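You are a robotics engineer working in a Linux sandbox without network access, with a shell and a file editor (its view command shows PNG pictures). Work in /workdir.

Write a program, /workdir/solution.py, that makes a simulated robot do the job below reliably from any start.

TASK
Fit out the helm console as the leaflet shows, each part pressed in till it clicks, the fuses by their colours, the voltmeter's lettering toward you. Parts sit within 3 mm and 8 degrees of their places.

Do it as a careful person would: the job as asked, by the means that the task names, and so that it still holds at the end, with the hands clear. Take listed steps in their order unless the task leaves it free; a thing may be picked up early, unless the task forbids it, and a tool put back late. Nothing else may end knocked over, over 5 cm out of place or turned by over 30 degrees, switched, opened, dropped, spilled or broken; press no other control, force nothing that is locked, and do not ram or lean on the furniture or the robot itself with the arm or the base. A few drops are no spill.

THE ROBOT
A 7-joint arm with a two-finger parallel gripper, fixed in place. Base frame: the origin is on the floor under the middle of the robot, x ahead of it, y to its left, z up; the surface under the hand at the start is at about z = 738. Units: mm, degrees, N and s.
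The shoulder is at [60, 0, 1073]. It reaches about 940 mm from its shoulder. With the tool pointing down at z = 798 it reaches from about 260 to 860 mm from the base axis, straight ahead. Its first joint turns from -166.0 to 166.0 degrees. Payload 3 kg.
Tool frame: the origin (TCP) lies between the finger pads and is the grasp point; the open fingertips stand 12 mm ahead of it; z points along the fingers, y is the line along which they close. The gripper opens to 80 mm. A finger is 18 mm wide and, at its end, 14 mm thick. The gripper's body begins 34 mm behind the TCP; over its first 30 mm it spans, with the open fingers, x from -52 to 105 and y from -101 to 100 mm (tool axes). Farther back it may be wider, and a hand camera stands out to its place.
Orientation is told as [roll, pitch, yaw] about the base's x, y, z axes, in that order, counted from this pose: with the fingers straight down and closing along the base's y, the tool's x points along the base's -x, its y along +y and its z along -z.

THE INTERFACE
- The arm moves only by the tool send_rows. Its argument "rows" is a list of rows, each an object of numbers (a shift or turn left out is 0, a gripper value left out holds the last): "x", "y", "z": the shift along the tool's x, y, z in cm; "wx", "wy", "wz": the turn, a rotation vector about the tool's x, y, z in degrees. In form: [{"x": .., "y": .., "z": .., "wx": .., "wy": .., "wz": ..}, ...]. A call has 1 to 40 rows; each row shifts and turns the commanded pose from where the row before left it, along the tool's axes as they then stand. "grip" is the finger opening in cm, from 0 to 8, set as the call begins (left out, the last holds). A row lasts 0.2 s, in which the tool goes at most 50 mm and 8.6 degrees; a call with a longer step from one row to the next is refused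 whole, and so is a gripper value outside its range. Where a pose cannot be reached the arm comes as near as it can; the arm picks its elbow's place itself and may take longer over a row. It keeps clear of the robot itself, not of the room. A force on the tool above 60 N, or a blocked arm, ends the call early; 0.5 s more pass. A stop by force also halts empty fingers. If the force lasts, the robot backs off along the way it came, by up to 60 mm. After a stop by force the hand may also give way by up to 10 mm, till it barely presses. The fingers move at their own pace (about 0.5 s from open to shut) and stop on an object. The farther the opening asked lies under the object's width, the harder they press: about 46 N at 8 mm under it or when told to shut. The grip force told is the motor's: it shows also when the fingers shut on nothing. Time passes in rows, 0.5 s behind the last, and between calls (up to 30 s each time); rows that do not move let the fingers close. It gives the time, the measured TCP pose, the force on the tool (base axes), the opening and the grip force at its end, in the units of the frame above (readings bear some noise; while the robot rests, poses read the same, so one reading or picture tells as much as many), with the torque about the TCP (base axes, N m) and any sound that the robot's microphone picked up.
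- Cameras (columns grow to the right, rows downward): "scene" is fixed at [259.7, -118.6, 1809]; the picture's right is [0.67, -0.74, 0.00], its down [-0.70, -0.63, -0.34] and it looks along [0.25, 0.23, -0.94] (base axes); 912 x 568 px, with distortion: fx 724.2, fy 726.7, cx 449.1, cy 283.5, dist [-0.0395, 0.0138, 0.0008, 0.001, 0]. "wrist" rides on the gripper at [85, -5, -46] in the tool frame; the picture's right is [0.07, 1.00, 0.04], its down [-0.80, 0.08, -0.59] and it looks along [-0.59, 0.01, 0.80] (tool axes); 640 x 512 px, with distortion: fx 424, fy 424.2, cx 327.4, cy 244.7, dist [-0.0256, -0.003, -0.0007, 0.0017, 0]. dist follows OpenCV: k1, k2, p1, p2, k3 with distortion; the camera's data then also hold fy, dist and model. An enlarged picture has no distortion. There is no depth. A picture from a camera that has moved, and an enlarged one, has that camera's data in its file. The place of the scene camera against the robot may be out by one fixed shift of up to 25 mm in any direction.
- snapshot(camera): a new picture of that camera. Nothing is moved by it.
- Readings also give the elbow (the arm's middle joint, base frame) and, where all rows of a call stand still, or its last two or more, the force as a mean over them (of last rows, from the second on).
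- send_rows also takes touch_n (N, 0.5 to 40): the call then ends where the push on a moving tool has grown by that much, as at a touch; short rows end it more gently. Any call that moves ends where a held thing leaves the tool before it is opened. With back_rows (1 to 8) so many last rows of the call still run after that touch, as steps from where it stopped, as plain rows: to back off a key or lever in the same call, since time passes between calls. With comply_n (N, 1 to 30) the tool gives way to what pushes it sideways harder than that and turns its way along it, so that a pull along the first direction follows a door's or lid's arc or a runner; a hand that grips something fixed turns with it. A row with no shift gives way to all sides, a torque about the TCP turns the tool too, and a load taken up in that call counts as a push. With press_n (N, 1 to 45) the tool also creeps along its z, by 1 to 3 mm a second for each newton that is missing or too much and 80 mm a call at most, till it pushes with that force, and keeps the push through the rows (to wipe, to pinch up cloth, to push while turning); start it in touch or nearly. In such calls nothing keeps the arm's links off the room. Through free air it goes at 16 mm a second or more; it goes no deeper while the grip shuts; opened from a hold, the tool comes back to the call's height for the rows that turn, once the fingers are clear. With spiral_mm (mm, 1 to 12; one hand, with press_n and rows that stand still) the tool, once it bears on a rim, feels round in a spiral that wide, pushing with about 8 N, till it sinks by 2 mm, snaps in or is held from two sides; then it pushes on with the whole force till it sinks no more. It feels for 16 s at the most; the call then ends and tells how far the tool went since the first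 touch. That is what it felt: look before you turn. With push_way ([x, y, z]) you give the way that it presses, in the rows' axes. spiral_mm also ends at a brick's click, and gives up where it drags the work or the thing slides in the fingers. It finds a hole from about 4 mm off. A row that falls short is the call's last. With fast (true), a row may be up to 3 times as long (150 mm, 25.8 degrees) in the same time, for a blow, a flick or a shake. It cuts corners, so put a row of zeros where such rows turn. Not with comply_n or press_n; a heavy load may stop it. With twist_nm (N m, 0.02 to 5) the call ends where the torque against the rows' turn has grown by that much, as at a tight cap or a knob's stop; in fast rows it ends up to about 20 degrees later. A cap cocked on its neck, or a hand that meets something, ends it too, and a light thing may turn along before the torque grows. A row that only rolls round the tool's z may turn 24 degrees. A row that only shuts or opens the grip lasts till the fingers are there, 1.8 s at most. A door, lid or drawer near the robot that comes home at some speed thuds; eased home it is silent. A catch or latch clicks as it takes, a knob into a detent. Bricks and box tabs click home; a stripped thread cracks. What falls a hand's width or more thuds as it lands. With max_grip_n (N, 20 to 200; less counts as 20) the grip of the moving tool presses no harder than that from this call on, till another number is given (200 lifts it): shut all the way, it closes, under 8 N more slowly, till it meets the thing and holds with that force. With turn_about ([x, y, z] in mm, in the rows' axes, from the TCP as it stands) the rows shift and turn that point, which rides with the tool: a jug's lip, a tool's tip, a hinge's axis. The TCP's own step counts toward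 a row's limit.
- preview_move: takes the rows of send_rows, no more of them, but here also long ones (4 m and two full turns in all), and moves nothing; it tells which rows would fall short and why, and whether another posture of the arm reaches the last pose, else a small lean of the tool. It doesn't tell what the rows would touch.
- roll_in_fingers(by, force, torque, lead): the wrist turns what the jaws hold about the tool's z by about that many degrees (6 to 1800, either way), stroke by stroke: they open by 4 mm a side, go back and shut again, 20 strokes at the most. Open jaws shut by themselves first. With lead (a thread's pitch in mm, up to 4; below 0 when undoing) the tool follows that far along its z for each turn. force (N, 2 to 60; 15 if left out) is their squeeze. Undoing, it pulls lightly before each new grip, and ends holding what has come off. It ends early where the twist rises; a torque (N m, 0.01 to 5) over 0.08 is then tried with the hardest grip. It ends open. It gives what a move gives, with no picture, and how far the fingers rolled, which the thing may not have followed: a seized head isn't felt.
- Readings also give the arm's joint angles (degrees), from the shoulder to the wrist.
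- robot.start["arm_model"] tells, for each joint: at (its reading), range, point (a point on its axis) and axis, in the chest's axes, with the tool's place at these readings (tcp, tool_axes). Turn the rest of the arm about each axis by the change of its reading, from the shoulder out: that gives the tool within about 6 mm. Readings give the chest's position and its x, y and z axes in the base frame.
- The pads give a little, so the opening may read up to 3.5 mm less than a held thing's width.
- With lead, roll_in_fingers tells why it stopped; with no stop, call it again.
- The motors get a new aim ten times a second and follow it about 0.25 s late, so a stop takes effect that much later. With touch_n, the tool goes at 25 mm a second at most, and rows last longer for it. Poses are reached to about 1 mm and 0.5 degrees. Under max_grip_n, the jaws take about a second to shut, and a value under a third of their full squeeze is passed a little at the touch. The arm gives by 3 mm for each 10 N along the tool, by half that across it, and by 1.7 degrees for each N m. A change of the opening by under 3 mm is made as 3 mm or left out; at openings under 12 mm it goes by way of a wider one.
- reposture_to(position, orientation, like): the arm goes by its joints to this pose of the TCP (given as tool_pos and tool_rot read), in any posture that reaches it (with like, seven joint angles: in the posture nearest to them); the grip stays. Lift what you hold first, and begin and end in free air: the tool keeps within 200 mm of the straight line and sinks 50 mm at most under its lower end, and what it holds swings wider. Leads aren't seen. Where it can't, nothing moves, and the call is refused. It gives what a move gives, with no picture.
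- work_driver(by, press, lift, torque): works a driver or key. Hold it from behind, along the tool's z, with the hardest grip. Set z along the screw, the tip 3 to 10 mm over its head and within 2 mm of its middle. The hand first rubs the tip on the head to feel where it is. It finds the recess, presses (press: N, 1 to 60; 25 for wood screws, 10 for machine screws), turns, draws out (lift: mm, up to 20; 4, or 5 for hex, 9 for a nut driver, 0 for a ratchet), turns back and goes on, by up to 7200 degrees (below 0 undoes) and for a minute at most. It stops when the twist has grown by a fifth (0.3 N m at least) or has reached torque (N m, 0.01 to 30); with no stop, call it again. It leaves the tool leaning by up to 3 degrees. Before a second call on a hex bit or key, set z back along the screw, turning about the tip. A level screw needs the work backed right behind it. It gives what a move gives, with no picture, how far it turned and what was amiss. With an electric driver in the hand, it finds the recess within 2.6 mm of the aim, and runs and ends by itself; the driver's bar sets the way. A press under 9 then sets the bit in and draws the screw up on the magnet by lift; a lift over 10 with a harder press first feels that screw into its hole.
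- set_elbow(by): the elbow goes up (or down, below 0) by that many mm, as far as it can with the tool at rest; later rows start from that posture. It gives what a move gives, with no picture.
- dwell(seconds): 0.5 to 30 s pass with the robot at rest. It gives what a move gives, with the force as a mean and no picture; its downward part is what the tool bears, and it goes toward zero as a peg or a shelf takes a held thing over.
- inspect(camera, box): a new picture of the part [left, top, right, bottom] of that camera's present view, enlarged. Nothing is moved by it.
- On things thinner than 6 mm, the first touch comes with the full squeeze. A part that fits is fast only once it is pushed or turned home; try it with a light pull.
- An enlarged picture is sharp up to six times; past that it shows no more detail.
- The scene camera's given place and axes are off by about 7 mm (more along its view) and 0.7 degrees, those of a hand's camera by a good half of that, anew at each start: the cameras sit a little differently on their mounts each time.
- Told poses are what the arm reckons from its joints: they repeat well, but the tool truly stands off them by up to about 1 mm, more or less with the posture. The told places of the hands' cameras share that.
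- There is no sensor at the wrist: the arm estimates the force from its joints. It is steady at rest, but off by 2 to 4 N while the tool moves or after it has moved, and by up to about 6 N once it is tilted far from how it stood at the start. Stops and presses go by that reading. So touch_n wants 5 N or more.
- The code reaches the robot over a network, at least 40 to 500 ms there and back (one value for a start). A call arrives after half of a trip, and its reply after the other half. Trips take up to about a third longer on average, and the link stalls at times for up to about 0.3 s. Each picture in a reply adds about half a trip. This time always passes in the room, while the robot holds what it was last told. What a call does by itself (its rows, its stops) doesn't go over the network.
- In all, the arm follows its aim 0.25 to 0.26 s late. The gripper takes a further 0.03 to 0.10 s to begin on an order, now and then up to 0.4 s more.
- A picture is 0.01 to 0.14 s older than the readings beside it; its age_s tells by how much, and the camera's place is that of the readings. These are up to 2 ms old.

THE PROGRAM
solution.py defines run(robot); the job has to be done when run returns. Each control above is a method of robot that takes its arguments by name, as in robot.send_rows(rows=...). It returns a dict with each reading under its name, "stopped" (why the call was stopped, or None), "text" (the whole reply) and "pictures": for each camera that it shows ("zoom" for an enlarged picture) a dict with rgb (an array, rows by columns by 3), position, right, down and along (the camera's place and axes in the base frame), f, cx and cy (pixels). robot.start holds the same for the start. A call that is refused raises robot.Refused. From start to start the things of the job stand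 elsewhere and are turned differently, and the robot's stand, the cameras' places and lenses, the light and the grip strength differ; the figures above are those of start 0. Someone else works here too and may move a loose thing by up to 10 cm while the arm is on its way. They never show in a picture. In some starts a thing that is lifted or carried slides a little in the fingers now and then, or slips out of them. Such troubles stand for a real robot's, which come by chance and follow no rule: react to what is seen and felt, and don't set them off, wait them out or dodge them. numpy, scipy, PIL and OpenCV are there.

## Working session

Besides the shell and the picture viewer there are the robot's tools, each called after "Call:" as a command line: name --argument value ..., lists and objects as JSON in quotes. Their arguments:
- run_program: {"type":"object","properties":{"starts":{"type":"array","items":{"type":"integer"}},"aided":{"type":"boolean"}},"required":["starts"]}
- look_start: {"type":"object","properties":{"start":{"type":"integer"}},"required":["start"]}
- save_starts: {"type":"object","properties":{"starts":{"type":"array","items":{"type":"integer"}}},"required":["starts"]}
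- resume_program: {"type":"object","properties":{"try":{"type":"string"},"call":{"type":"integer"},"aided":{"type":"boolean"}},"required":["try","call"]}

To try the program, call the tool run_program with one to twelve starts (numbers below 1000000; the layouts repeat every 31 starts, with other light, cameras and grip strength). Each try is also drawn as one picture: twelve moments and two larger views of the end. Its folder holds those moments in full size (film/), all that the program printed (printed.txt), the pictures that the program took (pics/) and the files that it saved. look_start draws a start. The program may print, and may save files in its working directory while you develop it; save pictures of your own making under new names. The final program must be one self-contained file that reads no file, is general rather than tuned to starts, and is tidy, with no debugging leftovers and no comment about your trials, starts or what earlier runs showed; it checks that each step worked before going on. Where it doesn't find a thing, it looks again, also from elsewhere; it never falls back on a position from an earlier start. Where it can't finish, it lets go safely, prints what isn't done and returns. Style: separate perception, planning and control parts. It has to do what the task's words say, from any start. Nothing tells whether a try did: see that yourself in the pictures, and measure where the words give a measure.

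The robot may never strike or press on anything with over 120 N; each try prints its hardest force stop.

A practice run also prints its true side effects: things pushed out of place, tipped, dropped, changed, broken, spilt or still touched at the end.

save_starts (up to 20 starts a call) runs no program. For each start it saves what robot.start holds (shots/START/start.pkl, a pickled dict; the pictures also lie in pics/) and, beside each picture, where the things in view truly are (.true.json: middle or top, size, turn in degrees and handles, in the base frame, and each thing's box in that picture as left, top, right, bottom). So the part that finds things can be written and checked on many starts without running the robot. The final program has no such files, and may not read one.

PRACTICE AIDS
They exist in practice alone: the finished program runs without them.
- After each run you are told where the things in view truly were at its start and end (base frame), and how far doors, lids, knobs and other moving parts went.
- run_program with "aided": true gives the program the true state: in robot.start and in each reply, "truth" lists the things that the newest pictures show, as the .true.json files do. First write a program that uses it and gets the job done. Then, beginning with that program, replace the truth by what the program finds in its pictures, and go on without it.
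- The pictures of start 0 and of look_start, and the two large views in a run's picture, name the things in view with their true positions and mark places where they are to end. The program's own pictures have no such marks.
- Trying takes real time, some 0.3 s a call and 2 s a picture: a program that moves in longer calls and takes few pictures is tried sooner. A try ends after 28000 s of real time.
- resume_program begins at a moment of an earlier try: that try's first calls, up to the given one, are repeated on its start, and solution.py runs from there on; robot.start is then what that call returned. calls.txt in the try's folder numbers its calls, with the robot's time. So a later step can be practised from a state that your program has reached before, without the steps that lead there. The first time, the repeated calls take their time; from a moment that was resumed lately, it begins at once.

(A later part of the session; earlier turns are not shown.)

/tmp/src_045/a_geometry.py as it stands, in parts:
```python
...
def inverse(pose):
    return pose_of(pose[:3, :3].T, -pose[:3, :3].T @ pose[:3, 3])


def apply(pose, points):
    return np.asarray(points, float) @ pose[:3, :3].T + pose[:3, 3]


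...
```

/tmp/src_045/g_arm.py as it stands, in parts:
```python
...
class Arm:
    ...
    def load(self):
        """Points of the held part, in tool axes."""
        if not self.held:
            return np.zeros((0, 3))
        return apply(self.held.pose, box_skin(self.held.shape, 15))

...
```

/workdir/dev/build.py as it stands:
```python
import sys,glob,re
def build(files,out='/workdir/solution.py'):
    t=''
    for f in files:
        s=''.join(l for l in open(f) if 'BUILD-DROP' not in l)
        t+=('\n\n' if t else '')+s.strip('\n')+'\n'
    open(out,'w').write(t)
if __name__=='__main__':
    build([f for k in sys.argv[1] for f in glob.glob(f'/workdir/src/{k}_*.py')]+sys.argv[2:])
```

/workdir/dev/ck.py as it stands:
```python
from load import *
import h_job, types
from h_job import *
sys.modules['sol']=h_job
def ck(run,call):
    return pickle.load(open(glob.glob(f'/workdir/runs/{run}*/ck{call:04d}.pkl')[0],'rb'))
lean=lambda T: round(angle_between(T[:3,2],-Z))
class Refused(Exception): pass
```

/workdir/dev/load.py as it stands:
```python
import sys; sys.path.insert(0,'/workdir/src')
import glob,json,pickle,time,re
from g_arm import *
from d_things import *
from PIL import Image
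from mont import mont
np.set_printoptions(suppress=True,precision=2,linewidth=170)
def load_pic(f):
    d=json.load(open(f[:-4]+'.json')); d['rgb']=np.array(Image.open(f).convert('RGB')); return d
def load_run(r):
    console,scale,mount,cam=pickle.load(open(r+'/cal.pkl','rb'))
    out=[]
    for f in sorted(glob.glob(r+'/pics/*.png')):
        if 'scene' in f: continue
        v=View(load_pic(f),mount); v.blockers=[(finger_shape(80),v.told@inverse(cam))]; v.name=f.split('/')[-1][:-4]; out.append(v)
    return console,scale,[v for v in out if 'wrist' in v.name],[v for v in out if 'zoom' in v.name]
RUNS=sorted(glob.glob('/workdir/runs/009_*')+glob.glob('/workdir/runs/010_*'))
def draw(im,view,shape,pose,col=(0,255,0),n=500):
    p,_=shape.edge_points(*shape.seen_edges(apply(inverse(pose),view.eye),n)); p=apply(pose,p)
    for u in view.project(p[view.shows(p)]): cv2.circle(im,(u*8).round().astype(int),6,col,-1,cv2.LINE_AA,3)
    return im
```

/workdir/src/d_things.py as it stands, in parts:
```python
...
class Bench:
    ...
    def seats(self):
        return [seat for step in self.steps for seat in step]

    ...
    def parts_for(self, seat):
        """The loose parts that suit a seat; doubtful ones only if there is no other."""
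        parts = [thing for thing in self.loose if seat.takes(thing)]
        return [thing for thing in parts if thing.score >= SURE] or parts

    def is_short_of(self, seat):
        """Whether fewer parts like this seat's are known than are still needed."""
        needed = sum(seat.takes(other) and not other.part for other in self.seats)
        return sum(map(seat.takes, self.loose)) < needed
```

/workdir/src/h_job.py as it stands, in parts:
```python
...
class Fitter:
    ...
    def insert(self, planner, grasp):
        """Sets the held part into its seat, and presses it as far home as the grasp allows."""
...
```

View /tmp/m.png

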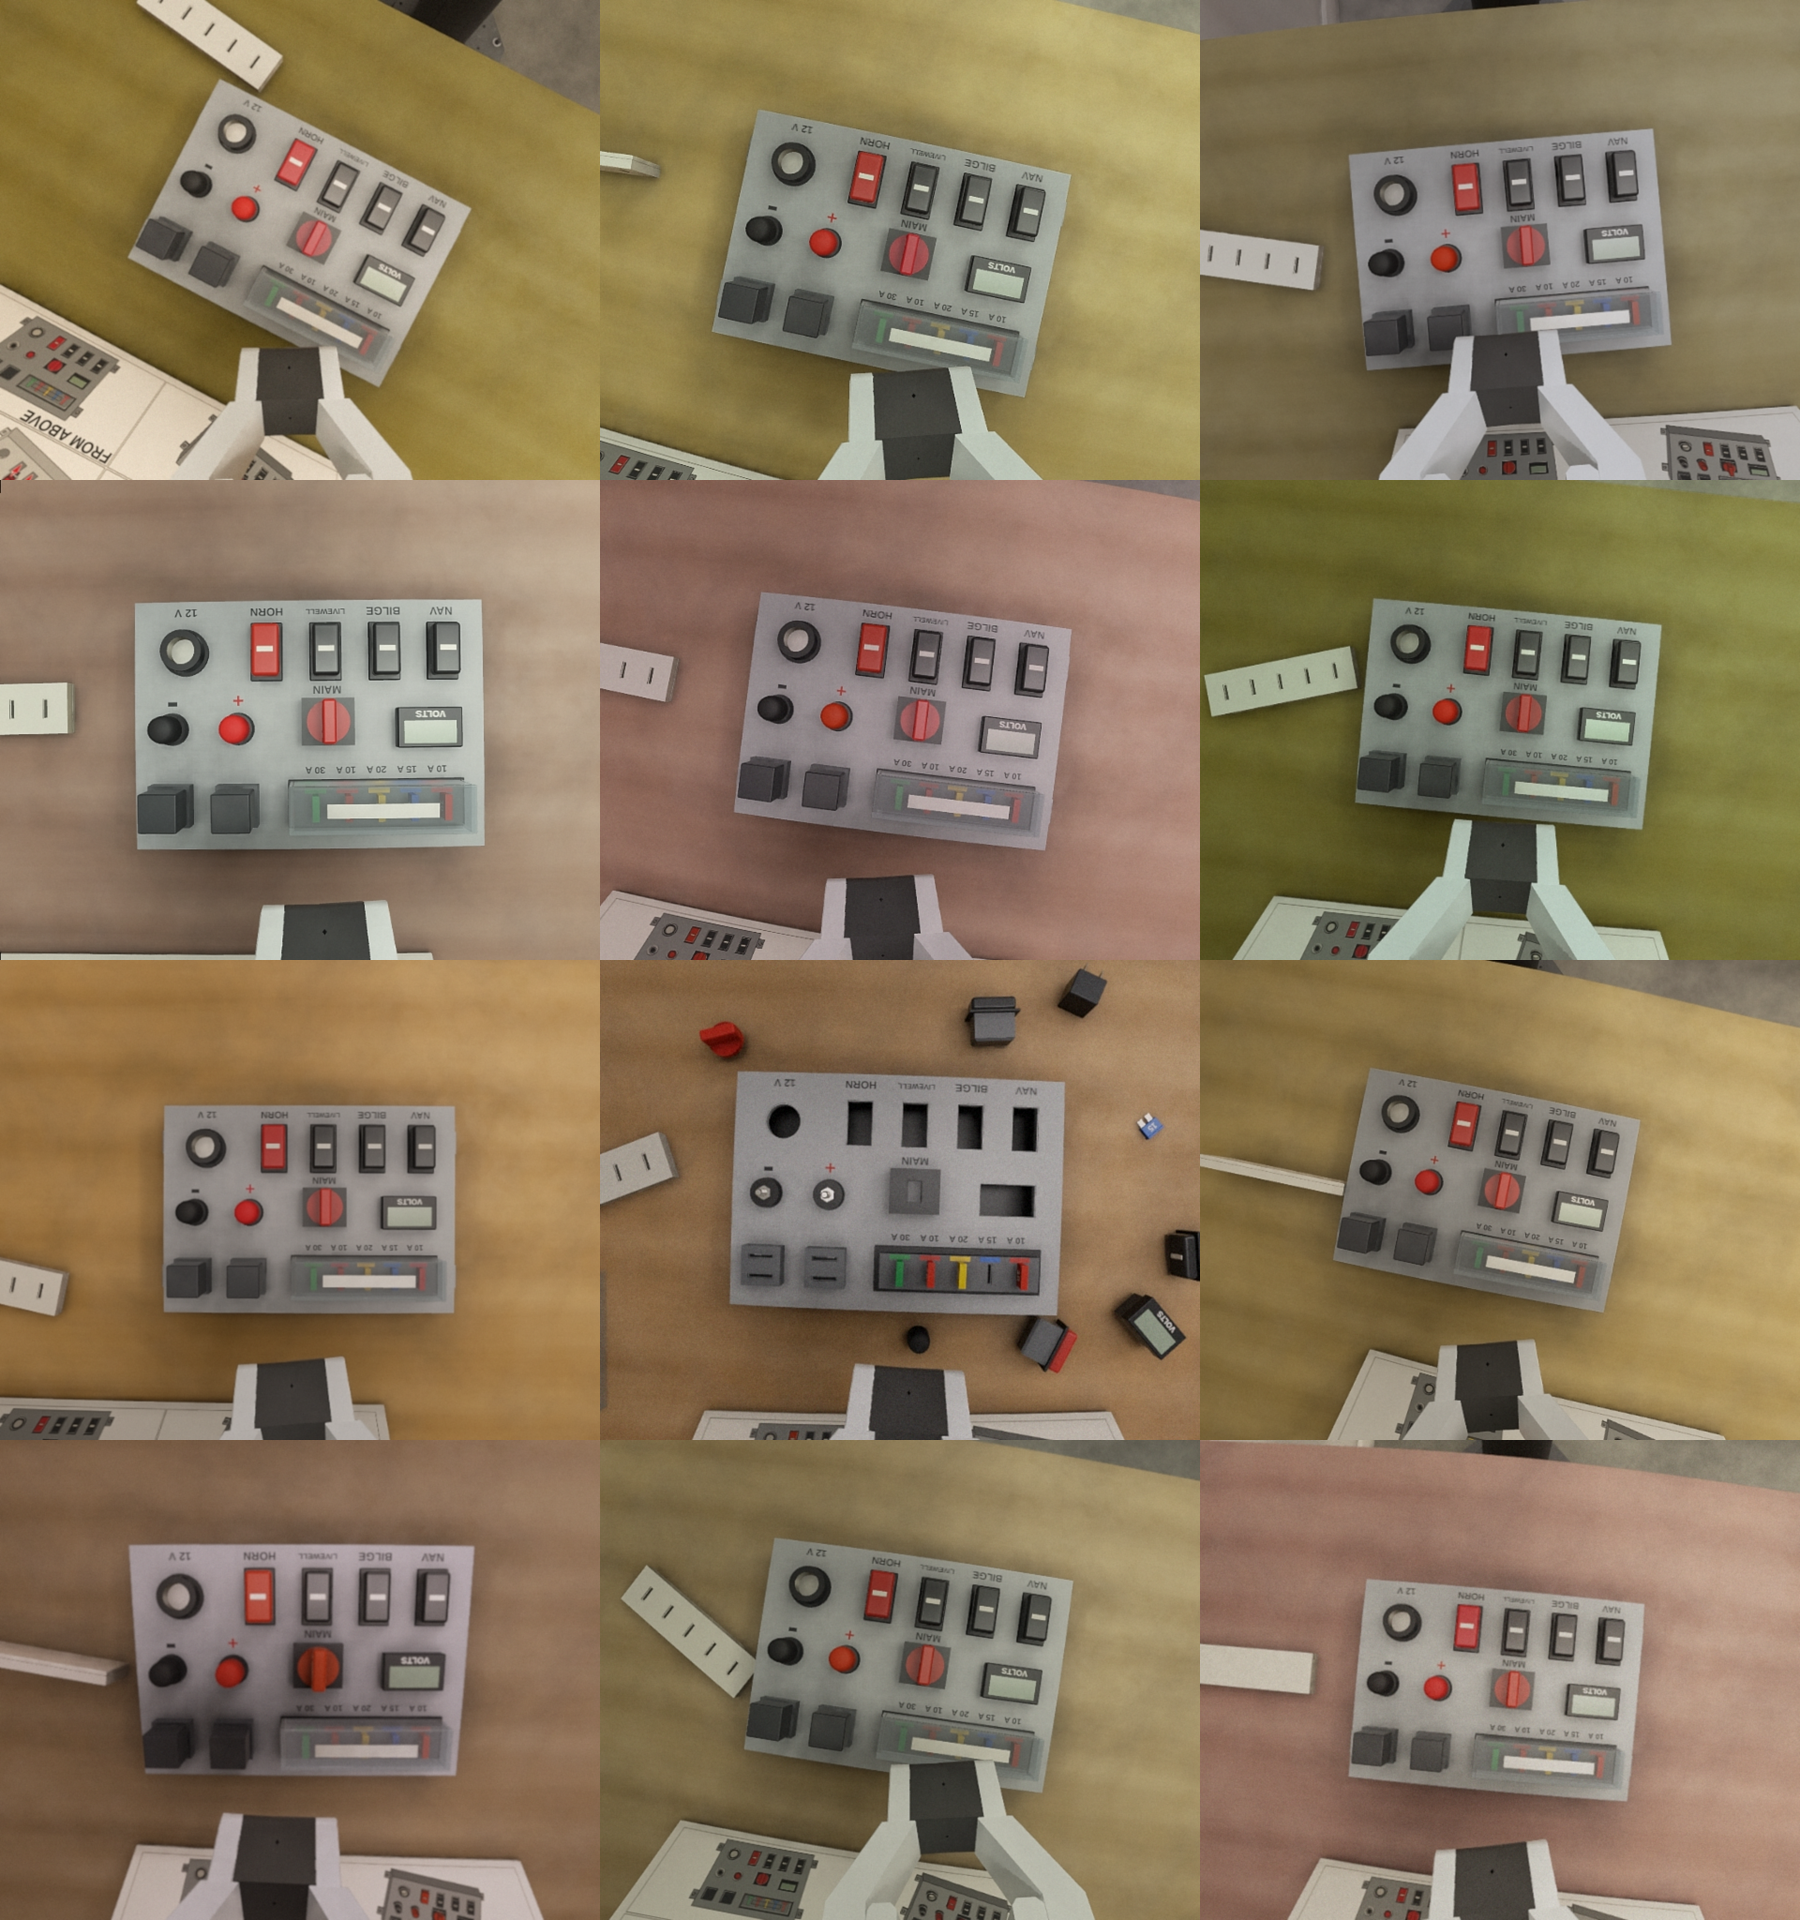

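```bash
cd /workdir/dev; sleep 30; tail -1 /tmp/plansim.txt; cat > /tmp/t2.py <<'E'
import sys; sys.path.insert(0,'/workdir/dev')
from ck import *
for d,k in (('042_start231',4),('044_start235',5),('044_start242',0),('044_start245',16),('044_start246',2)):
    job,=pickle.load(open(sorted(glob.glob(f'/workdir/runs/{d}/ck*.pkl'))[1],'rb'))
    b=job.bench; s=b.seats[k]
    print(d,s,'short',b.is_short_of(s),[(apply(inverse(b.console),t.middle).round(),round(t.score,2)) for t in b.parts_for(s)])
E
python3 /tmp/t2.py; grep -h "PLAN clear" ../runs/044_start235/log.txt | cut -c1-200; grep -h "outlet" ../runs/044_start245/log.txt | cut -c1-200 | head
```

```text
046_start254 fu:S4 fu:rS4 fu:rS4 fu:rS4 fu:drS4 co:S1 re:S4 re:rS3 sw:S0 vo:S0 bo:S0 bo:S1 ro:S5 ro:rS3 ro:rS5 ro:rS3 ou:S4
042_start231 red fuse short True [(array([385., -78., -40.]), np.float64(1.87))]
044_start235 clear cover short True []
044_start242 green fuse short True []
044_start245 black outlet short True []
044_start246 yellow fuse short True []
[428] PLAN clear cover [169.2 147.8 -25.2] up [-0. -0.  1.] ('drag', 15, array([ 13.3, -58.5,  -0. ]), False) 1.5 s
[442] PLAN clear cover [219.4 117.9 -25.2] up [-0.  0.  1.] (True, 'w', 34, 'lean', 10, 10, 'cost', array([0.2, 0.3, 0.2, 0.7]), 'proud', 0.0) 0.1 s
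[1035] ADD black outlet [ 167.1 -158.   -18.9] 1.89 [ 0. -0.  1.]
[1035] PLAN black outlet [ 167.1 -158.   -18.9] up [ 0. -0.  1.] (True, 'w', 29, 'lean', 0, 0, 'cost', array([0.1, 0. , 0. , 0.1]), 'proud', 0.0) 0.2 s
[1039] CONFIRM outlet True [-0.7 -0.1 -0.  -0.   0.   1.3]
[1043] CONFIRM outlet True [-0.2 -0.1 -0.   0.   0.  -1. ]
[1050] HOME [457.  308.6 801.9] black outlet lean 0 proud 0.0 entry 24.1
[1053] TAP outlet [457.  308.6 801.9] below rim 23.3
[1061] SEAT black outlet True
```

```bash
cd /workdir; python3 dev/build.py abcdefgh; md5sum solution.py; wc -l solution.py; awk 'length>100' solution.py; grep -n "open(\|pickle\|log(" solution.py | grep -v np.log; cp -r src /tmp/src_047; python3 -c "import solution"
```

```text
53798562c3122b5687efb9640bcbc79c  solution.py
2483 solution.py
```

Call:
run_program --starts '[254,259,260,261,262,263,264,265,266,267,268,269]'

```text
start 254: the program ran to its end; ended at 2008 s after 993 calls; force stops 0; side effects: none; picture: runs/047_start254/film.png
truly, at the start (base frame, mm): lamp rocker middle [354.0, 743.0, 745.0], turned 153.0 degrees; lamp rocker middle [340.0, 634.0, 745.0], turned 135.0 degrees; lamp rocker middle [299.0, 327.0, 745.0], turned 43.0 degrees; horn rocker middle [505.0, 574.0, 745.0], turned -76.0 degrees; voltmeter middle [426.0, 640.0, 748.0], turned -99.0 degrees; power outlet barrel middle [408.0, 811.0, 754.0], turned -58.0 degrees; main switch grip middle [484.0, 137.0, 749.0], turned -127.0 degrees; cube relay middle [155.0, 625.0, 747.0], turned -150.0 degrees; cube relay middle [213.0, 375.0, 747.0], turned -164.0 degrees; terminal boot middle [728.0, 18.0, 743.0], turned -67.0 degrees; terminal boot middle [585.0, 476.0, 743.0], turned 87.0 degrees; blade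 fuse middle [731.0, 215.0, 735.0], turned -52.0 degrees; blade fuse middle [694.0, 322.0, 735.0], turned -81.0 degrees; blade fuse middle [612.0, 55.0, 735.0], turned 81.0 degrees; blade fuse middle [581.0, 232.0, 735.0], turned 94.0 degrees; blade fuse middle [556.0, 93.0, 735.0], turned -26.0 degrees
truly, at the end (base frame, mm): lamp rocker middle [432.0, 338.0, 771.0], turned 129.0 degrees; lamp rocker middle [371.0, 416.0, 771.0], turned 129.0 degrees; lamp rocker middle [402.0, 377.0, 771.0], turned 129.0 degrees; horn rocker middle [463.0, 299.0, 771.0], turned -52.0 degrees; voltmeter middle [430.0, 445.0, 772.0], turned -51.0 degrees; power outlet barrel middle [507.0, 246.0, 769.0], turned 70.0 degrees; main switch grip middle [478.0, 376.0, 795.0], turned 129.0 degrees; cube relay middle [614.0, 317.0, 796.0], turned -52.0 degrees; cube relay middle [579.0, 360.0, 796.0], turned -51.0 degrees; terminal boot middle [529.0, 321.0, 796.0], turned -49.0 degrees; terminal boot middle [564.0, 277.0, 796.0], turned 95.0 degrees; blade fuse middle [522.0, 431.0, 791.0], turned -51.0 degrees; blade fuse middle [490.0, 472.0, 791.0], turned -51.0 degrees; blade fuse middle [506.0, 451.0, 791.0], turned -52.0 degrees; blade fuse middle [473.0, 492.0, 791.0], turned -52.0 degrees; blade fuse middle [539.0, 411.0, 791.0], turned -52.0 degrees
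All parts are pressed home.

start 259: the program ran to its end; ended at 2022 s after 1011 calls; force stops 0; side effects: none; picture: runs/047_start259/film.png
truly, at the start (base frame, mm): lamp rocker middle [599.0, 493.0, 760.0], turned 90.0 degrees; lamp rocker middle [208.0, 576.0, 760.0], turned -31.0 degrees; lamp rocker middle [172.0, 519.0, 760.0], turned 157.0 degrees; horn rocker middle [304.0, 322.0, 760.0], turned -143.0 degrees; voltmeter middle [279.0, 618.0, 763.0], turned -54.0 degrees; power outlet barrel middle [393.0, 721.0, 768.0], turned 170.0 degrees; main switch grip middle [760.0, 375.0, 764.0], turned -65.0 degrees; cube relay middle [196.0, 438.0, 762.0], turned -15.0 degrees; cube relay middle [566.0, 67.0, 762.0], turned -163.0 degrees; terminal boot middle [380.0, 587.0, 758.0], turned 152.0 degrees; terminal boot middle [518.0, 518.0, 758.0], turned -30.0 degrees; blade fuse middle [704.0, 122.0, 751.0], turned 78.0 degrees; blade fuse middle [440.0, 156.0, 751.0], turned 6.0 degrees; blade fuse middle [808.0, 88.0, 751.0], turned 13.0 degrees; blade fuse middle [518.0, 213.0, 751.0], turned -161.0 degrees; blade fuse middle [604.0, 185.0, 751.0], turned 138.0 degrees
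truly, at the end (base frame, mm): lamp rocker middle [440.0, 363.0, 784.0], turned -42.0 degrees; lamp rocker middle [405.0, 394.0, 784.0], turned -42.0 degrees; lamp rocker middle [371.0, 424.0, 784.0], turned 138.0 degrees; horn rocker middle [474.0, 332.0, 784.0], turned -42.0 degrees; voltmeter middle [421.0, 460.0, 785.0], turned -42.0 degrees; power outlet barrel middle [521.0, 289.0, 782.0], turned 6.0 degrees; main switch grip middle [476.0, 404.0, 806.0], turned -42.0 degrees; cube relay middle [609.0, 370.0, 808.0], turned -42.0 degrees; cube relay middle [570.0, 405.0, 808.0], turned -42.0 degrees; terminal boot middle [531.0, 361.0, 807.0], turned 19.0 degrees; terminal boot middle [569.0, 326.0, 807.0], turned 167.0 degrees; blade fuse middle [508.0, 461.0, 803.0], turned -42.0 degrees; blade fuse middle [472.0, 493.0, 803.0], turned -42.0 degrees; blade fuse middle [490.0, 477.0, 803.0], turned -42.0 degrees; blade fuse middle [454.0, 509.0, 803.0], turned 138.0 degrees; blade fuse middle [526.0, 445.0, 803.0], turned -42.0 degrees
red fuse: the arm stopped on its way: the held thing left the tool; the commanded pose is now the measured one
black relay: the part is not as it was seen
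All parts are pressed home.

start 260: the program ran to its end; ended at 1699 s after 1024 calls; force stops 2, the hardest at 69 N; side effects: none; picture: runs/047_start260/film.png
truly, at the start (base frame, mm): lamp rocker middle [216.0, 340.0, 750.0], turned 80.0 degrees; lamp rocker middle [85.0, 540.0, 750.0], turned -87.0 degrees; lamp rocker middle [378.0, 628.0, 750.0], turned -145.0 degrees; horn rocker middle [189.0, 486.0, 750.0], turned -25.0 degrees; voltmeter middle [140.0, 628.0, 753.0], turned -45.0 degrees; power outlet barrel middle [265.0, 579.0, 758.0], turned -80.0 degrees; main switch grip middle [451.0, 106.0, 754.0], turned -158.0 degrees; cube relay middle [167.0, 763.0, 752.0], turned -178.0 degrees; cube relay middle [-61.0, 599.0, 752.0], turned 66.0 degrees; terminal boot middle [292.0, 741.0, 748.0], turned -128.0 degrees; blade fuse middle [709.0, 106.0, 740.0], turned 96.0 degrees; blade fuse middle [323.0, 191.0, 740.0], turned 48.0 degrees; blade fuse middle [545.0, 72.0, 740.0], turned -154.0 degrees; blade fuse middle [364.0, 160.0, 740.0], turned -85.0 degrees; blade fuse middle [629.0, 282.0, 740.0], turned 36.0 degrees; fuse cover middle [492.0, 516.0, 752.0], turned -53.0 degrees
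truly, at the end (base frame, mm): lamp rocker middle [345.0, 346.0, 774.0], turned 136.0 degrees; lamp rocker middle [311.0, 379.0, 774.0], turned -44.0 degrees; lamp rocker middle [277.0, 412.0, 774.0], turned -44.0 degrees; horn rocker middle [379.0, 314.0, 774.0], turned -44.0 degrees; voltmeter middle [329.0, 447.0, 775.0], turned -44.0 degrees; power outlet barrel middle [426.0, 268.0, 773.0], turned 145.0 degrees; main switch grip middle [383.0, 388.0, 797.0], turned 136.0 degrees; cube relay middle [519.0, 348.0, 798.0], turned -44.0 degrees; cube relay middle [481.0, 385.0, 798.0], turned -44.0 degrees; terminal boot middle [439.0, 342.0, 798.0], turned 99.0 degrees; terminal boot middle [477.0, 305.0, 798.0], turned 108.0 degrees; blade fuse middle [365.0, 497.0, 794.0], turned -44.0 degrees; blade fuse middle [383.0, 479.0, 794.0], turned -44.0 degrees; blade fuse middle [401.0, 462.0, 794.0], turned -44.0 degrees; blade fuse middle [418.0, 445.0, 794.0], turned -43.0 degrees; blade fuse middle [436.0, 428.0, 794.0], turned -44.0 degrees
green fuse: from close by, the part is not as it was seen
All parts are pressed home.

start 261: the program ran to its end; ended at 1489 s after 865 calls; force stops 0; side effects: none; picture: runs/047_start261/film.png
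truly, at the start (base frame, mm): lamp rocker middle [377.0, 510.0, 752.0], turned -13.0 degrees; lamp rocker middle [329.0, 269.0, 752.0], turned 180.0 degrees; lamp rocker middle [592.0, 466.0, 752.0], turned 83.0 degrees; horn rocker middle [319.0, 698.0, 752.0], turned 95.0 degrees; voltmeter middle [470.0, 138.0, 754.0], turned 133.0 degrees; power outlet barrel middle [221.0, 360.0, 759.0], turned 174.0 degrees; main switch grip middle [100.0, 605.0, 756.0], turned 44.0 degrees; cube relay middle [311.0, 419.0, 754.0], turned 122.0 degrees; cube relay middle [515.0, 652.0, 754.0], turned -156.0 degrees; terminal boot middle [388.0, 188.0, 750.0], turned 79.0 degrees; terminal boot middle [287.0, 592.0, 750.0], turned 92.0 degrees; blade fuse middle [658.0, 158.0, 755.0], turned 131.0 degrees; blade fuse middle [714.0, 91.0, 755.0], turned 131.0 degrees; blade fuse middle [646.0, -74.0, 742.0], turned -28.0 degrees; blade fuse middle [439.0, 192.0, 742.0], turned -131.0 degrees; blade fuse middle [508.0, 53.0, 742.0], turned 90.0 degrees
truly, at the end (base frame, mm): lamp rocker middle [390.0, 372.0, 775.0], turned 130.0 degrees; lamp rocker middle [419.0, 338.0, 775.0], turned -49.0 degrees; lamp rocker middle [447.0, 304.0, 775.0], turned 130.0 degrees; horn rocker middle [476.0, 270.0, 775.0], turned -50.0 degrees; voltmeter middle [442.0, 400.0, 776.0], turned -50.0 degrees; power outlet barrel middle [516.0, 223.0, 773.0], turned 4.0 degrees; main switch grip middle [487.0, 339.0, 796.0], turned 130.0 degrees; cube relay middle [579.0, 327.0, 797.0], turned -50.0 degrees; cube relay middle [611.0, 289.0, 797.0], turned -50.0 degrees; terminal boot middle [535.0, 291.0, 797.0], turned -60.0 degrees; terminal boot middle [567.0, 252.0, 797.0], turned -78.0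 degrees; blade fuse middle [526.0, 389.0, 793.0], turned -50.0 degrees; blade fuse middle [496.0, 425.0, 793.0], turned -50.0 degrees; blade fuse middle [511.0, 407.0, 793.0], turned -50.0 degrees; blade fuse middle [481.0, 443.0, 793.0], turned -50.0 degrees; blade fuse middle [541.0, 372.0, 793.0], turned -50.0 degrees
All parts are pressed home.

start 262: the program ran to its end; ended at 1493 s after 936 calls; force stops 1, the hardest at 60 N; side effects: none; picture: runs/047_start262/film.png
truly, at the start (base frame, mm): lamp rocker middle [51.0, 483.0, 747.0], turned 135.0 degrees; lamp rocker middle [462.0, 155.0, 747.0], turned -60.0 degrees; lamp rocker middle [377.0, 202.0, 747.0], turned 1.0 degrees; horn rocker middle [249.0, 756.0, 747.0], turned -88.0 degrees; voltmeter middle [370.0, 768.0, 749.0], turned -73.0 degrees; power outlet barrel middle [182.0, 478.0, 755.0], turned 51.0 degrees; main switch grip middle [609.0, 347.0, 751.0], turned 53.0 degrees; cube relay middle [274.0, 600.0, 749.0], turned 97.0 degrees; cube relay middle [201.0, 550.0, 749.0], turned -175.0 degrees; terminal boot middle [378.0, 586.0, 745.0], turned -151.0 degrees; terminal boot middle [122.0, 679.0, 745.0], turned -137.0 degrees; blade fuse middle [650.0, 74.0, 737.0], turned 30.0 degrees; blade fuse middle [642.0, 280.0, 737.0], turned -119.0 degrees; blade fuse middle [681.0, 262.0, 737.0], turned -120.0 degrees; blade fuse middle [553.0, 144.0, 737.0], turned -139.0 degrees; blade fuse middle [531.0, 47.0, 750.0], turned 125.0 degrees
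truly, at the end (base frame, mm): 
red rocker: the arm stopped on its way: the held thing left the tool; the commanded pose is now the measured one
Not fitted: red rocker, black outlet

start 263: the program ran to its end; ended at 1826 s after 1049 calls; force stops 0; side effects: none; picture: runs/047_start263/film.png
truly, at the start (base frame, mm): lamp rocker middle [66.0, 390.0, 758.0], turned 99.0 degrees; lamp rocker middle [354.0, 372.0, 758.0], turned 57.0 degrees; lamp rocker middle [-155.0, 757.0, 758.0], turned -42.0 degrees; horn rocker middle [9.0, 824.0, 758.0], turned 133.0 degrees; voltmeter middle [-136.0, 594.0, 760.0], turned -43.0 degrees; power outlet barrel middle [-116.0, 467.0, 766.0], turned 175.0 degrees; main switch grip middle [223.0, 361.0, 762.0], turned -78.0 degrees; cube relay middle [39.0, 513.0, 760.0], turned 163.0 degrees; cube relay middle [-58.0, 658.0, 760.0], turned -20.0 degrees; terminal boot middle [293.0, 382.0, 756.0], turned 52.0 degrees; terminal boot middle [37.0, 629.0, 756.0], turned -32.0 degrees; blade fuse middle [634.0, 580.0, 749.0], turned 176.0 degrees; blade fuse middle [441.0, 586.0, 749.0], turned 66.0 degrees; blade fuse middle [595.0, 587.0, 749.0], turned -136.0 degrees; blade fuse middle [500.0, 587.0, 749.0], turned 173.0 degrees; blade fuse middle [544.0, 610.0, 749.0], turned 129.0 degrees
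truly, at the end (base frame, mm): lamp rocker middle [234.0, 481.0, 781.0], turned 177.0 degrees; lamp rocker middle [145.0, 485.0, 781.0], turned 177.0 degrees; lamp rocker middle [190.0, 483.0, 781.0], turned -3.0 degrees; horn rocker middle [279.0, 479.0, 781.0], turned -3.0 degrees; voltmeter middle [160.0, 543.0, 782.0], turned -3.0 degrees; power outlet barrel middle [341.0, 476.0, 779.0], turned 21.0 degrees; main switch grip middle [236.0, 534.0, 803.0], turned -3.0 degrees; cube relay middle [357.0, 590.0, 804.0], turned -3.0 degrees; cube relay middle [307.0, 593.0, 804.0], turned -3.0 degrees; terminal boot middle [304.0, 536.0, 804.0], turned 23.0 degrees; terminal boot middle [354.0, 533.0, 804.0], turned -66.0 degrees; blade fuse middle [225.0, 596.0, 800.0], turned -3.0 degrees; blade fuse middle [179.0, 599.0, 800.0], turned -3.0 degrees; blade fuse middle [202.0, 598.0, 800.0], turned -3.0 degrees; blade fuse middle [155.0, 600.0, 800.0], turned -3.0 degrees; blade fuse middle [249.0, 595.0, 800.0], turned -3.0 degrees
black rocker: the robot refused a move
All parts are pressed home.

start 264: the program ran to its end; ended at 1696 s after 905 calls; force stops 0; side effects: none; picture: runs/047_start264/film.png
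truly, at the start (base frame, mm): lamp rocker middle [120.0, 523.0, 747.0], turned 12.0 degrees; lamp rocker middle [644.0, 556.0, 747.0], turned 55.0 degrees; lamp rocker middle [-61.0, 665.0, 747.0], turned 11.0 degrees; horn rocker middle [37.0, 601.0, 747.0], turned -67.0 degrees; voltmeter middle [134.0, 727.0, 750.0], turned -96.0 degrees; power outlet barrel middle [203.0, 391.0, 755.0], turned -65.0 degrees; main switch grip middle [158.0, 833.0, 751.0], turned -68.0 degrees; cube relay middle [528.0, 501.0, 749.0], turned 14.0 degrees; cube relay middle [44.0, 694.0, 749.0], turned 17.0 degrees; terminal boot middle [71.0, 422.0, 745.0], turned 34.0 degrees; terminal boot middle [126.0, 611.0, 745.0], turned -46.0 degrees; blade fuse middle [677.0, 282.0, 738.0], turned 12.0 degrees; blade fuse middle [486.0, 438.0, 738.0], turned -143.0 degrees; blade fuse middle [547.0, 189.0, 738.0], turned -9.0 degrees; blade fuse middle [490.0, 374.0, 738.0], turned -158.0 degrees; blade fuse middle [381.0, 296.0, 738.0], turned 165.0 degrees
truly, at the end (base frame, mm): lamp rocker middle [205.0, 520.0, 770.0], turned 138.0 degrees; lamp rocker middle [238.0, 490.0, 770.0], turned -42.0 degrees; lamp rocker middle [271.0, 460.0, 770.0], turned 139.0 degrees; horn rocker middle [305.0, 431.0, 770.0], turned -41.0 degrees; voltmeter middle [253.0, 555.0, 771.0], turned -42.0 degrees; power outlet barrel middle [351.0, 390.0, 768.0], turned -107.0 degrees; main switch grip middle [306.0, 501.0, 792.0], turned 139.0 degrees; cube relay middle [435.0, 469.0, 793.0], turned -42.0 degrees; cube relay middle [398.0, 502.0, 793.0], turned -42.0 degrees; terminal boot middle [360.0, 460.0, 793.0], turned -11.0 degrees; terminal boot middle [397.0, 426.0, 793.0], turned -87.0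 degrees; blade fuse middle [285.0, 602.0, 789.0], turned -42.0 degrees; blade fuse middle [302.0, 587.0, 789.0], turned -42.0 degrees; blade fuse middle [319.0, 571.0, 789.0], turned -42.0 degrees; blade fuse middle [337.0, 556.0, 789.0], turned -42.0 degrees; blade fuse middle [354.0, 541.0, 789.0], turned -41.0 degrees
black rocker: the robot refused a move
black rocker: the robot refused a move
All parts are pressed home.

start 265: the program ran to its end; ended at 1513 s after 921 calls; force stops 0; side effects: none; picture: runs/047_start265/film.png
truly, at the start (base frame, mm): lamp rocker middle [398.0, 303.0, 750.0], turned -148.0 degrees; lamp rocker middle [421.0, 391.0, 750.0], turned 142.0 degrees; lamp rocker middle [623.0, 250.0, 750.0], turned -139.0 degrees; horn rocker middle [406.0, 115.0, 750.0], turned 176.0 degrees; voltmeter middle [698.0, 357.0, 752.0], turned 19.0 degrees; power outlet barrel middle [650.0, 440.0, 757.0], turned 127.0 degrees; main switch grip middle [703.0, 164.0, 754.0], turned 82.0 degrees; cube relay middle [806.0, 346.0, 752.0], turned -41.0 degrees; cube relay middle [743.0, 12.0, 752.0], turned 131.0 degrees; terminal boot middle [381.0, 36.0, 748.0], turned 98.0 degrees; terminal boot middle [496.0, 440.0, 748.0], turned -73.0 degrees; blade fuse middle [610.0, -253.0, 740.0], turned -88.0 degrees; blade fuse middle [669.0, -186.0, 740.0], turned 33.0 degrees; blade fuse middle [437.0, -301.0, 740.0], turned 77.0 degrees; blade fuse middle [453.0, -157.0, 740.0], turned -34.0 degrees; blade fuse middle [713.0, -151.0, 740.0], turned -116.0 degrees
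truly, at the end (base frame, mm): lamp rocker middle [515.0, 119.0, 773.0], turned 91.0 degrees; lamp rocker middle [516.0, 74.0, 773.0], turned 91.0 degrees; lamp rocker middle [517.0, 28.0, 773.0], turned 91.0 degrees; horn rocker middle [518.0, -17.0, 773.0], turned -89.0 degrees; voltmeter middle [574.0, 107.0, 774.0], turned -88.0 degrees; power outlet barrel middle [519.0, -80.0, 771.0], turned 39.0 degrees; main switch grip middle [571.0, 30.0, 795.0], turned -89.0 degrees; cube relay middle [635.0, -37.0, 796.0], turned -89.0 degrees; cube relay middle [636.0, -88.0, 796.0], turned -89.0 degrees; terminal boot middle [577.0, -38.0, 796.0], turned 125.0 degrees; terminal boot middle [578.0, -89.0, 796.0], turned -159.0 degrees; blade fuse middle [632.0, 116.0, 792.0], turned -89.0 degrees; blade fuse middle [632.0, 93.0, 792.0], turned -88.0 degrees; blade fuse middle [632.0, 69.0, 792.0], turned -89.0 degrees; blade fuse middle [633.0, 46.0, 792.0], turned -89.0 degrees; blade fuse middle [633.0, 22.0, 792.0], turned -89.0 degrees
black relay: the fingertips missed the part
All parts are pressed home.

start 266: the program ran to its end; ended at 1727 s after 937 calls; force stops 0; side effects: none; picture: runs/047_start266/film.png
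truly, at the start (base frame, mm): lamp rocker middle [231.0, 441.0, 760.0], turned -128.0 degrees; lamp rocker middle [346.0, 386.0, 760.0], turned 113.0 degrees; lamp rocker middle [509.0, 735.0, 760.0], turned 37.0 degrees; horn rocker middle [226.0, 564.0, 760.0], turned -11.0 degrees; voltmeter middle [443.0, 252.0, 763.0], turned 57.0 degrees; power outlet barrel middle [319.0, 776.0, 768.0], turned -120.0 degrees; main switch grip middle [575.0, 574.0, 764.0], turned 82.0 degrees; cube relay middle [323.0, 610.0, 762.0], turned 103.0 degrees; cube relay middle [462.0, 524.0, 762.0], turned -125.0 degrees; terminal boot middle [434.0, 552.0, 759.0], turned -15.0 degrees; terminal boot middle [867.0, 245.0, 759.0], turned -140.0 degrees; blade fuse middle [709.0, 160.0, 751.0], turned -67.0 degrees; blade fuse middle [637.0, 206.0, 751.0], turned -66.0 degrees; blade fuse middle [557.0, 90.0, 751.0], turned 97.0 degrees; blade fuse middle [572.0, 166.0, 751.0], turned -46.0 degrees; blade fuse middle [615.0, 100.0, 751.0], turned 9.0 degrees
truly, at the end (base frame, mm): lamp rocker middle [486.0, 401.0, 783.0], turned 133.0 degrees; lamp rocker middle [516.0, 368.0, 783.0], turned 133.0 degrees; lamp rocker middle [455.0, 433.0, 783.0], turned 133.0 degrees; horn rocker middle [546.0, 335.0, 783.0], turned -47.0 degrees; voltmeter middle [507.0, 464.0, 784.0], turned -47.0 degrees; power outlet barrel middle [588.0, 290.0, 782.0], turned 42.0 degrees; main switch grip middle [554.0, 405.0, 805.0], turned -47.0 degrees; cube relay middle [646.0, 397.0, 806.0], turned -48.0 degrees; cube relay middle [680.0, 360.0, 806.0], turned -47.0 degrees; terminal boot middle [604.0, 358.0, 806.0], turned -62.0 degrees; terminal boot middle [638.0, 321.0, 806.0], turned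 84.0 degrees; blade fuse middle [543.0, 508.0, 802.0], turned -47.0 degrees; blade fuse middle [559.0, 491.0, 802.0], turned -47.0 degrees; blade fuse middle [575.0, 474.0, 802.0], turned -47.0 degrees; blade fuse middle [590.0, 457.0, 802.0], turned -47.0 degrees; blade fuse middle [606.0, 440.0, 802.0], turned -47.0 degrees
yellow fuse: the part is not as it was seen
yellow fuse: there is no room for the hand
black rocker: the part is not as it was seen
All parts are pressed home.

start 267: the program ran to its end; ended at 1648 s after 915 calls; force stops 1, the hardest at 92 N; side effects: none; picture: runs/047_start267/film.png
truly, at the start (base frame, mm): lamp rocker middle [376.0, 786.0, 749.0], turned 170.0 degrees; lamp rocker middle [189.0, 423.0, 749.0], turned 125.0 degrees; lamp rocker middle [577.0, 355.0, 749.0], turned -82.0 degrees; horn rocker middle [288.0, 728.0, 749.0], turned 19.0 degrees; voltmeter middle [216.0, 313.0, 752.0], turned -59.0 degrees; power outlet barrel middle [-47.0, 690.0, 758.0], turned -89.0 degrees; main switch grip middle [135.0, 551.0, 754.0], turned -105.0 degrees; cube relay middle [127.0, 454.0, 751.0], turned -38.0 degrees; cube relay middle [244.0, 606.0, 751.0], turned -61.0 degrees; terminal boot middle [146.0, 636.0, 747.0], turned -113.0 degrees; terminal boot middle [60.0, 727.0, 747.0], turned 89.0 degrees; blade fuse middle [571.0, 122.0, 739.0], turned -63.0 degrees; blade fuse middle [340.0, 159.0, 739.0], turned 115.0 degrees; blade fuse middle [674.0, 208.0, 739.0], turned -47.0 degrees; blade fuse middle [377.0, 215.0, 739.0], turned 0.0 degrees; blade fuse middle [617.0, 219.0, 739.0], turned -128.0 degrees
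truly, at the end (base frame, mm): lamp rocker middle [316.0, 392.0, 774.0], turned 134.0 degrees; lamp rocker middle [282.0, 428.0, 774.0], turned 134.0 degrees; lamp rocker middle [249.0, 463.0, 774.0], turned 134.0 degrees; horn rocker middle [349.0, 357.0, 774.0], turned -46.0 degrees; voltmeter middle [304.0, 497.0, 775.0], turned -47.0 degrees; power outlet barrel middle [396.0, 308.0, 773.0], turned 134.0 degrees; main switch grip middle [357.0, 433.0, 798.0], turned 134.0 degrees; cube relay middle [495.0, 387.0, 799.0], turned -47.0 degrees; cube relay middle [457.0, 427.0, 799.0], turned -46.0 degrees; terminal boot middle [412.0, 384.0, 799.0], turned -158.0 degrees; terminal boot middle [450.0, 344.0, 799.0], turned 161.0 degrees; blade fuse middle [395.0, 491.0, 795.0], turned -47.0 degrees; blade fuse middle [361.0, 527.0, 795.0], turned -46.0 degrees; blade fuse middle [378.0, 509.0, 795.0], turned -47.0 degrees; blade fuse middle [343.0, 546.0, 795.0], turned -47.0 degrees; blade fuse middle [413.0, 472.0, 795.0], turned -47.0 degrees
red rocker: the grasp missed
black outlet: from close by, the part is not as it was seen
All parts are pressed home.

start 268: the program ran to its end; ended at 1843 s after 929 calls; force stops 0; side effects: none; picture: runs/047_start268/film.png
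truly, at the start (base frame, mm): lamp rocker middle [393.0, 233.0, 756.0], turned -7.0 degrees; lamp rocker middle [159.0, 645.0, 756.0], turned 61.0 degrees; lamp rocker middle [221.0, 568.0, 756.0], turned -9.0 degrees; horn rocker middle [119.0, 413.0, 756.0], turned 143.0 degrees; voltmeter middle [292.0, 472.0, 759.0], turned 0.0 degrees; power outlet barrel middle [313.0, 600.0, 764.0], turned 79.0 degrees; main switch grip middle [204.0, 759.0, 760.0], turned 89.0 degrees; cube relay middle [265.0, 290.0, 758.0], turned 49.0 degrees; cube relay middle [186.0, 696.0, 758.0], turned -25.0 degrees; terminal boot middle [331.0, 745.0, 754.0], turned 18.0 degrees; terminal boot middle [500.0, 132.0, 754.0], turned -1.0 degrees; blade fuse middle [769.0, 338.0, 747.0], turned -97.0 degrees; blade fuse middle [668.0, 223.0, 747.0], turned -75.0 degrees; blade fuse middle [763.0, 206.0, 747.0], turned 76.0 degrees; blade fuse middle [650.0, 339.0, 747.0], turned 47.0 degrees; blade fuse middle [668.0, 293.0, 747.0], turned -161.0 degrees
truly, at the end (base frame, mm): lamp rocker middle [398.0, 345.0, 779.0], turned -46.0 degrees; lamp rocker middle [367.0, 377.0, 779.0], turned 134.0 degrees; lamp rocker middle [337.0, 409.0, 779.0], turned 134.0 degrees; horn rocker middle [428.0, 313.0, 779.0], turned -46.0 degrees; voltmeter middle [387.0, 439.0, 780.0], turned -46.0 degrees; power outlet barrel middle [470.0, 269.0, 778.0], turned -58.0 degrees; main switch grip middle [435.0, 382.0, 801.0], turned -46.0 degrees; cube relay middle [526.0, 375.0, 802.0], turned -46.0 degrees; cube relay middle [560.0, 340.0, 802.0], turned -46.0 degrees; terminal boot middle [485.0, 337.0, 802.0], turned 32.0 degrees; terminal boot middle [519.0, 301.0, 802.0], turned -136.0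 degrees; blade fuse middle [422.0, 484.0, 798.0], turned -46.0 degrees; blade fuse middle [438.0, 467.0, 798.0], turned -46.0 degrees; blade fuse middle [454.0, 450.0, 798.0], turned -47.0 degrees; blade fuse middle [470.0, 434.0, 798.0], turned -46.0 degrees; blade fuse middle [486.0, 417.0, 798.0], turned -47.0 degrees
green fuse: from close by, the part is not as it was seen
All parts are pressed home.

start 269: the program ran to its end; ended at 1481 s after 831 calls; force stops 0; side effects: none; picture: runs/047_start269/film.png
truly, at the start (base frame, mm): lamp rocker middle [112.0, 630.0, 745.0], turned 58.0 degrees; lamp rocker middle [170.0, 710.0, 745.0], turned 41.0 degrees; lamp rocker middle [481.0, 627.0, 745.0], turned -21.0 degrees; horn rocker middle [431.0, 734.0, 745.0], turned -42.0 degrees; voltmeter middle [210.0, 636.0, 748.0], turned 15.0 degrees; power outlet barrel middle [247.0, 492.0, 753.0], turned 73.0 degrees; main switch grip middle [530.0, 177.0, 749.0], turned -93.0 degrees; cube relay middle [207.0, 557.0, 747.0], turned -46.0 degrees; cube relay middle [314.0, 613.0, 747.0], turned 126.0 degrees; terminal boot middle [498.0, 61.0, 743.0], turned -157.0 degrees; terminal boot middle [217.0, 780.0, 743.0], turned -160.0 degrees; blade fuse middle [646.0, 56.0, 736.0], turned 83.0 degrees; blade fuse middle [710.0, 345.0, 736.0], turned -44.0 degrees; blade fuse middle [764.0, 281.0, 736.0], turned -151.0 degrees; blade fuse middle [666.0, 280.0, 748.0], turned 131.0 degrees; blade fuse middle [475.0, 143.0, 736.0], turned 64.0 degrees
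truly, at the end (base frame, mm): lamp rocker middle [408.0, 381.0, 769.0], turned -51.0 degrees; lamp rocker middle [351.0, 452.0, 769.0], turned 129.0 degrees; lamp rocker middle [379.0, 417.0, 769.0], turned 129.0 degrees; horn rocker middle [437.0, 346.0, 769.0], turned -51.0 degrees; voltmeter middle [405.0, 479.0, 770.0], turned -51.0 degrees; power outlet barrel middle [476.0, 297.0, 767.0], turned -70.0 degrees; main switch grip middle [450.0, 416.0, 791.0], turned 129.0 degrees; cube relay middle [543.0, 402.0, 792.0], turned -51.0 degrees; cube relay middle [575.0, 362.0, 792.0], turned -51.0 degrees; terminal boot middle [497.0, 365.0, 792.0], turned 156.0 degrees; terminal boot middle [530.0, 325.0, 792.0], turned 115.0 degrees; blade fuse middle [445.0, 522.0, 788.0], turned -50.0 degrees; blade fuse middle [460.0, 504.0, 788.0], turned -51.0 degrees; blade fuse middle [475.0, 486.0, 788.0], turned -51.0 degrees; blade fuse middle [490.0, 467.0, 788.0], turned -51.0 degrees; blade fuse middle [505.0, 448.0, 788.0], turned -51.0 degrees
All parts are pressed home.
```

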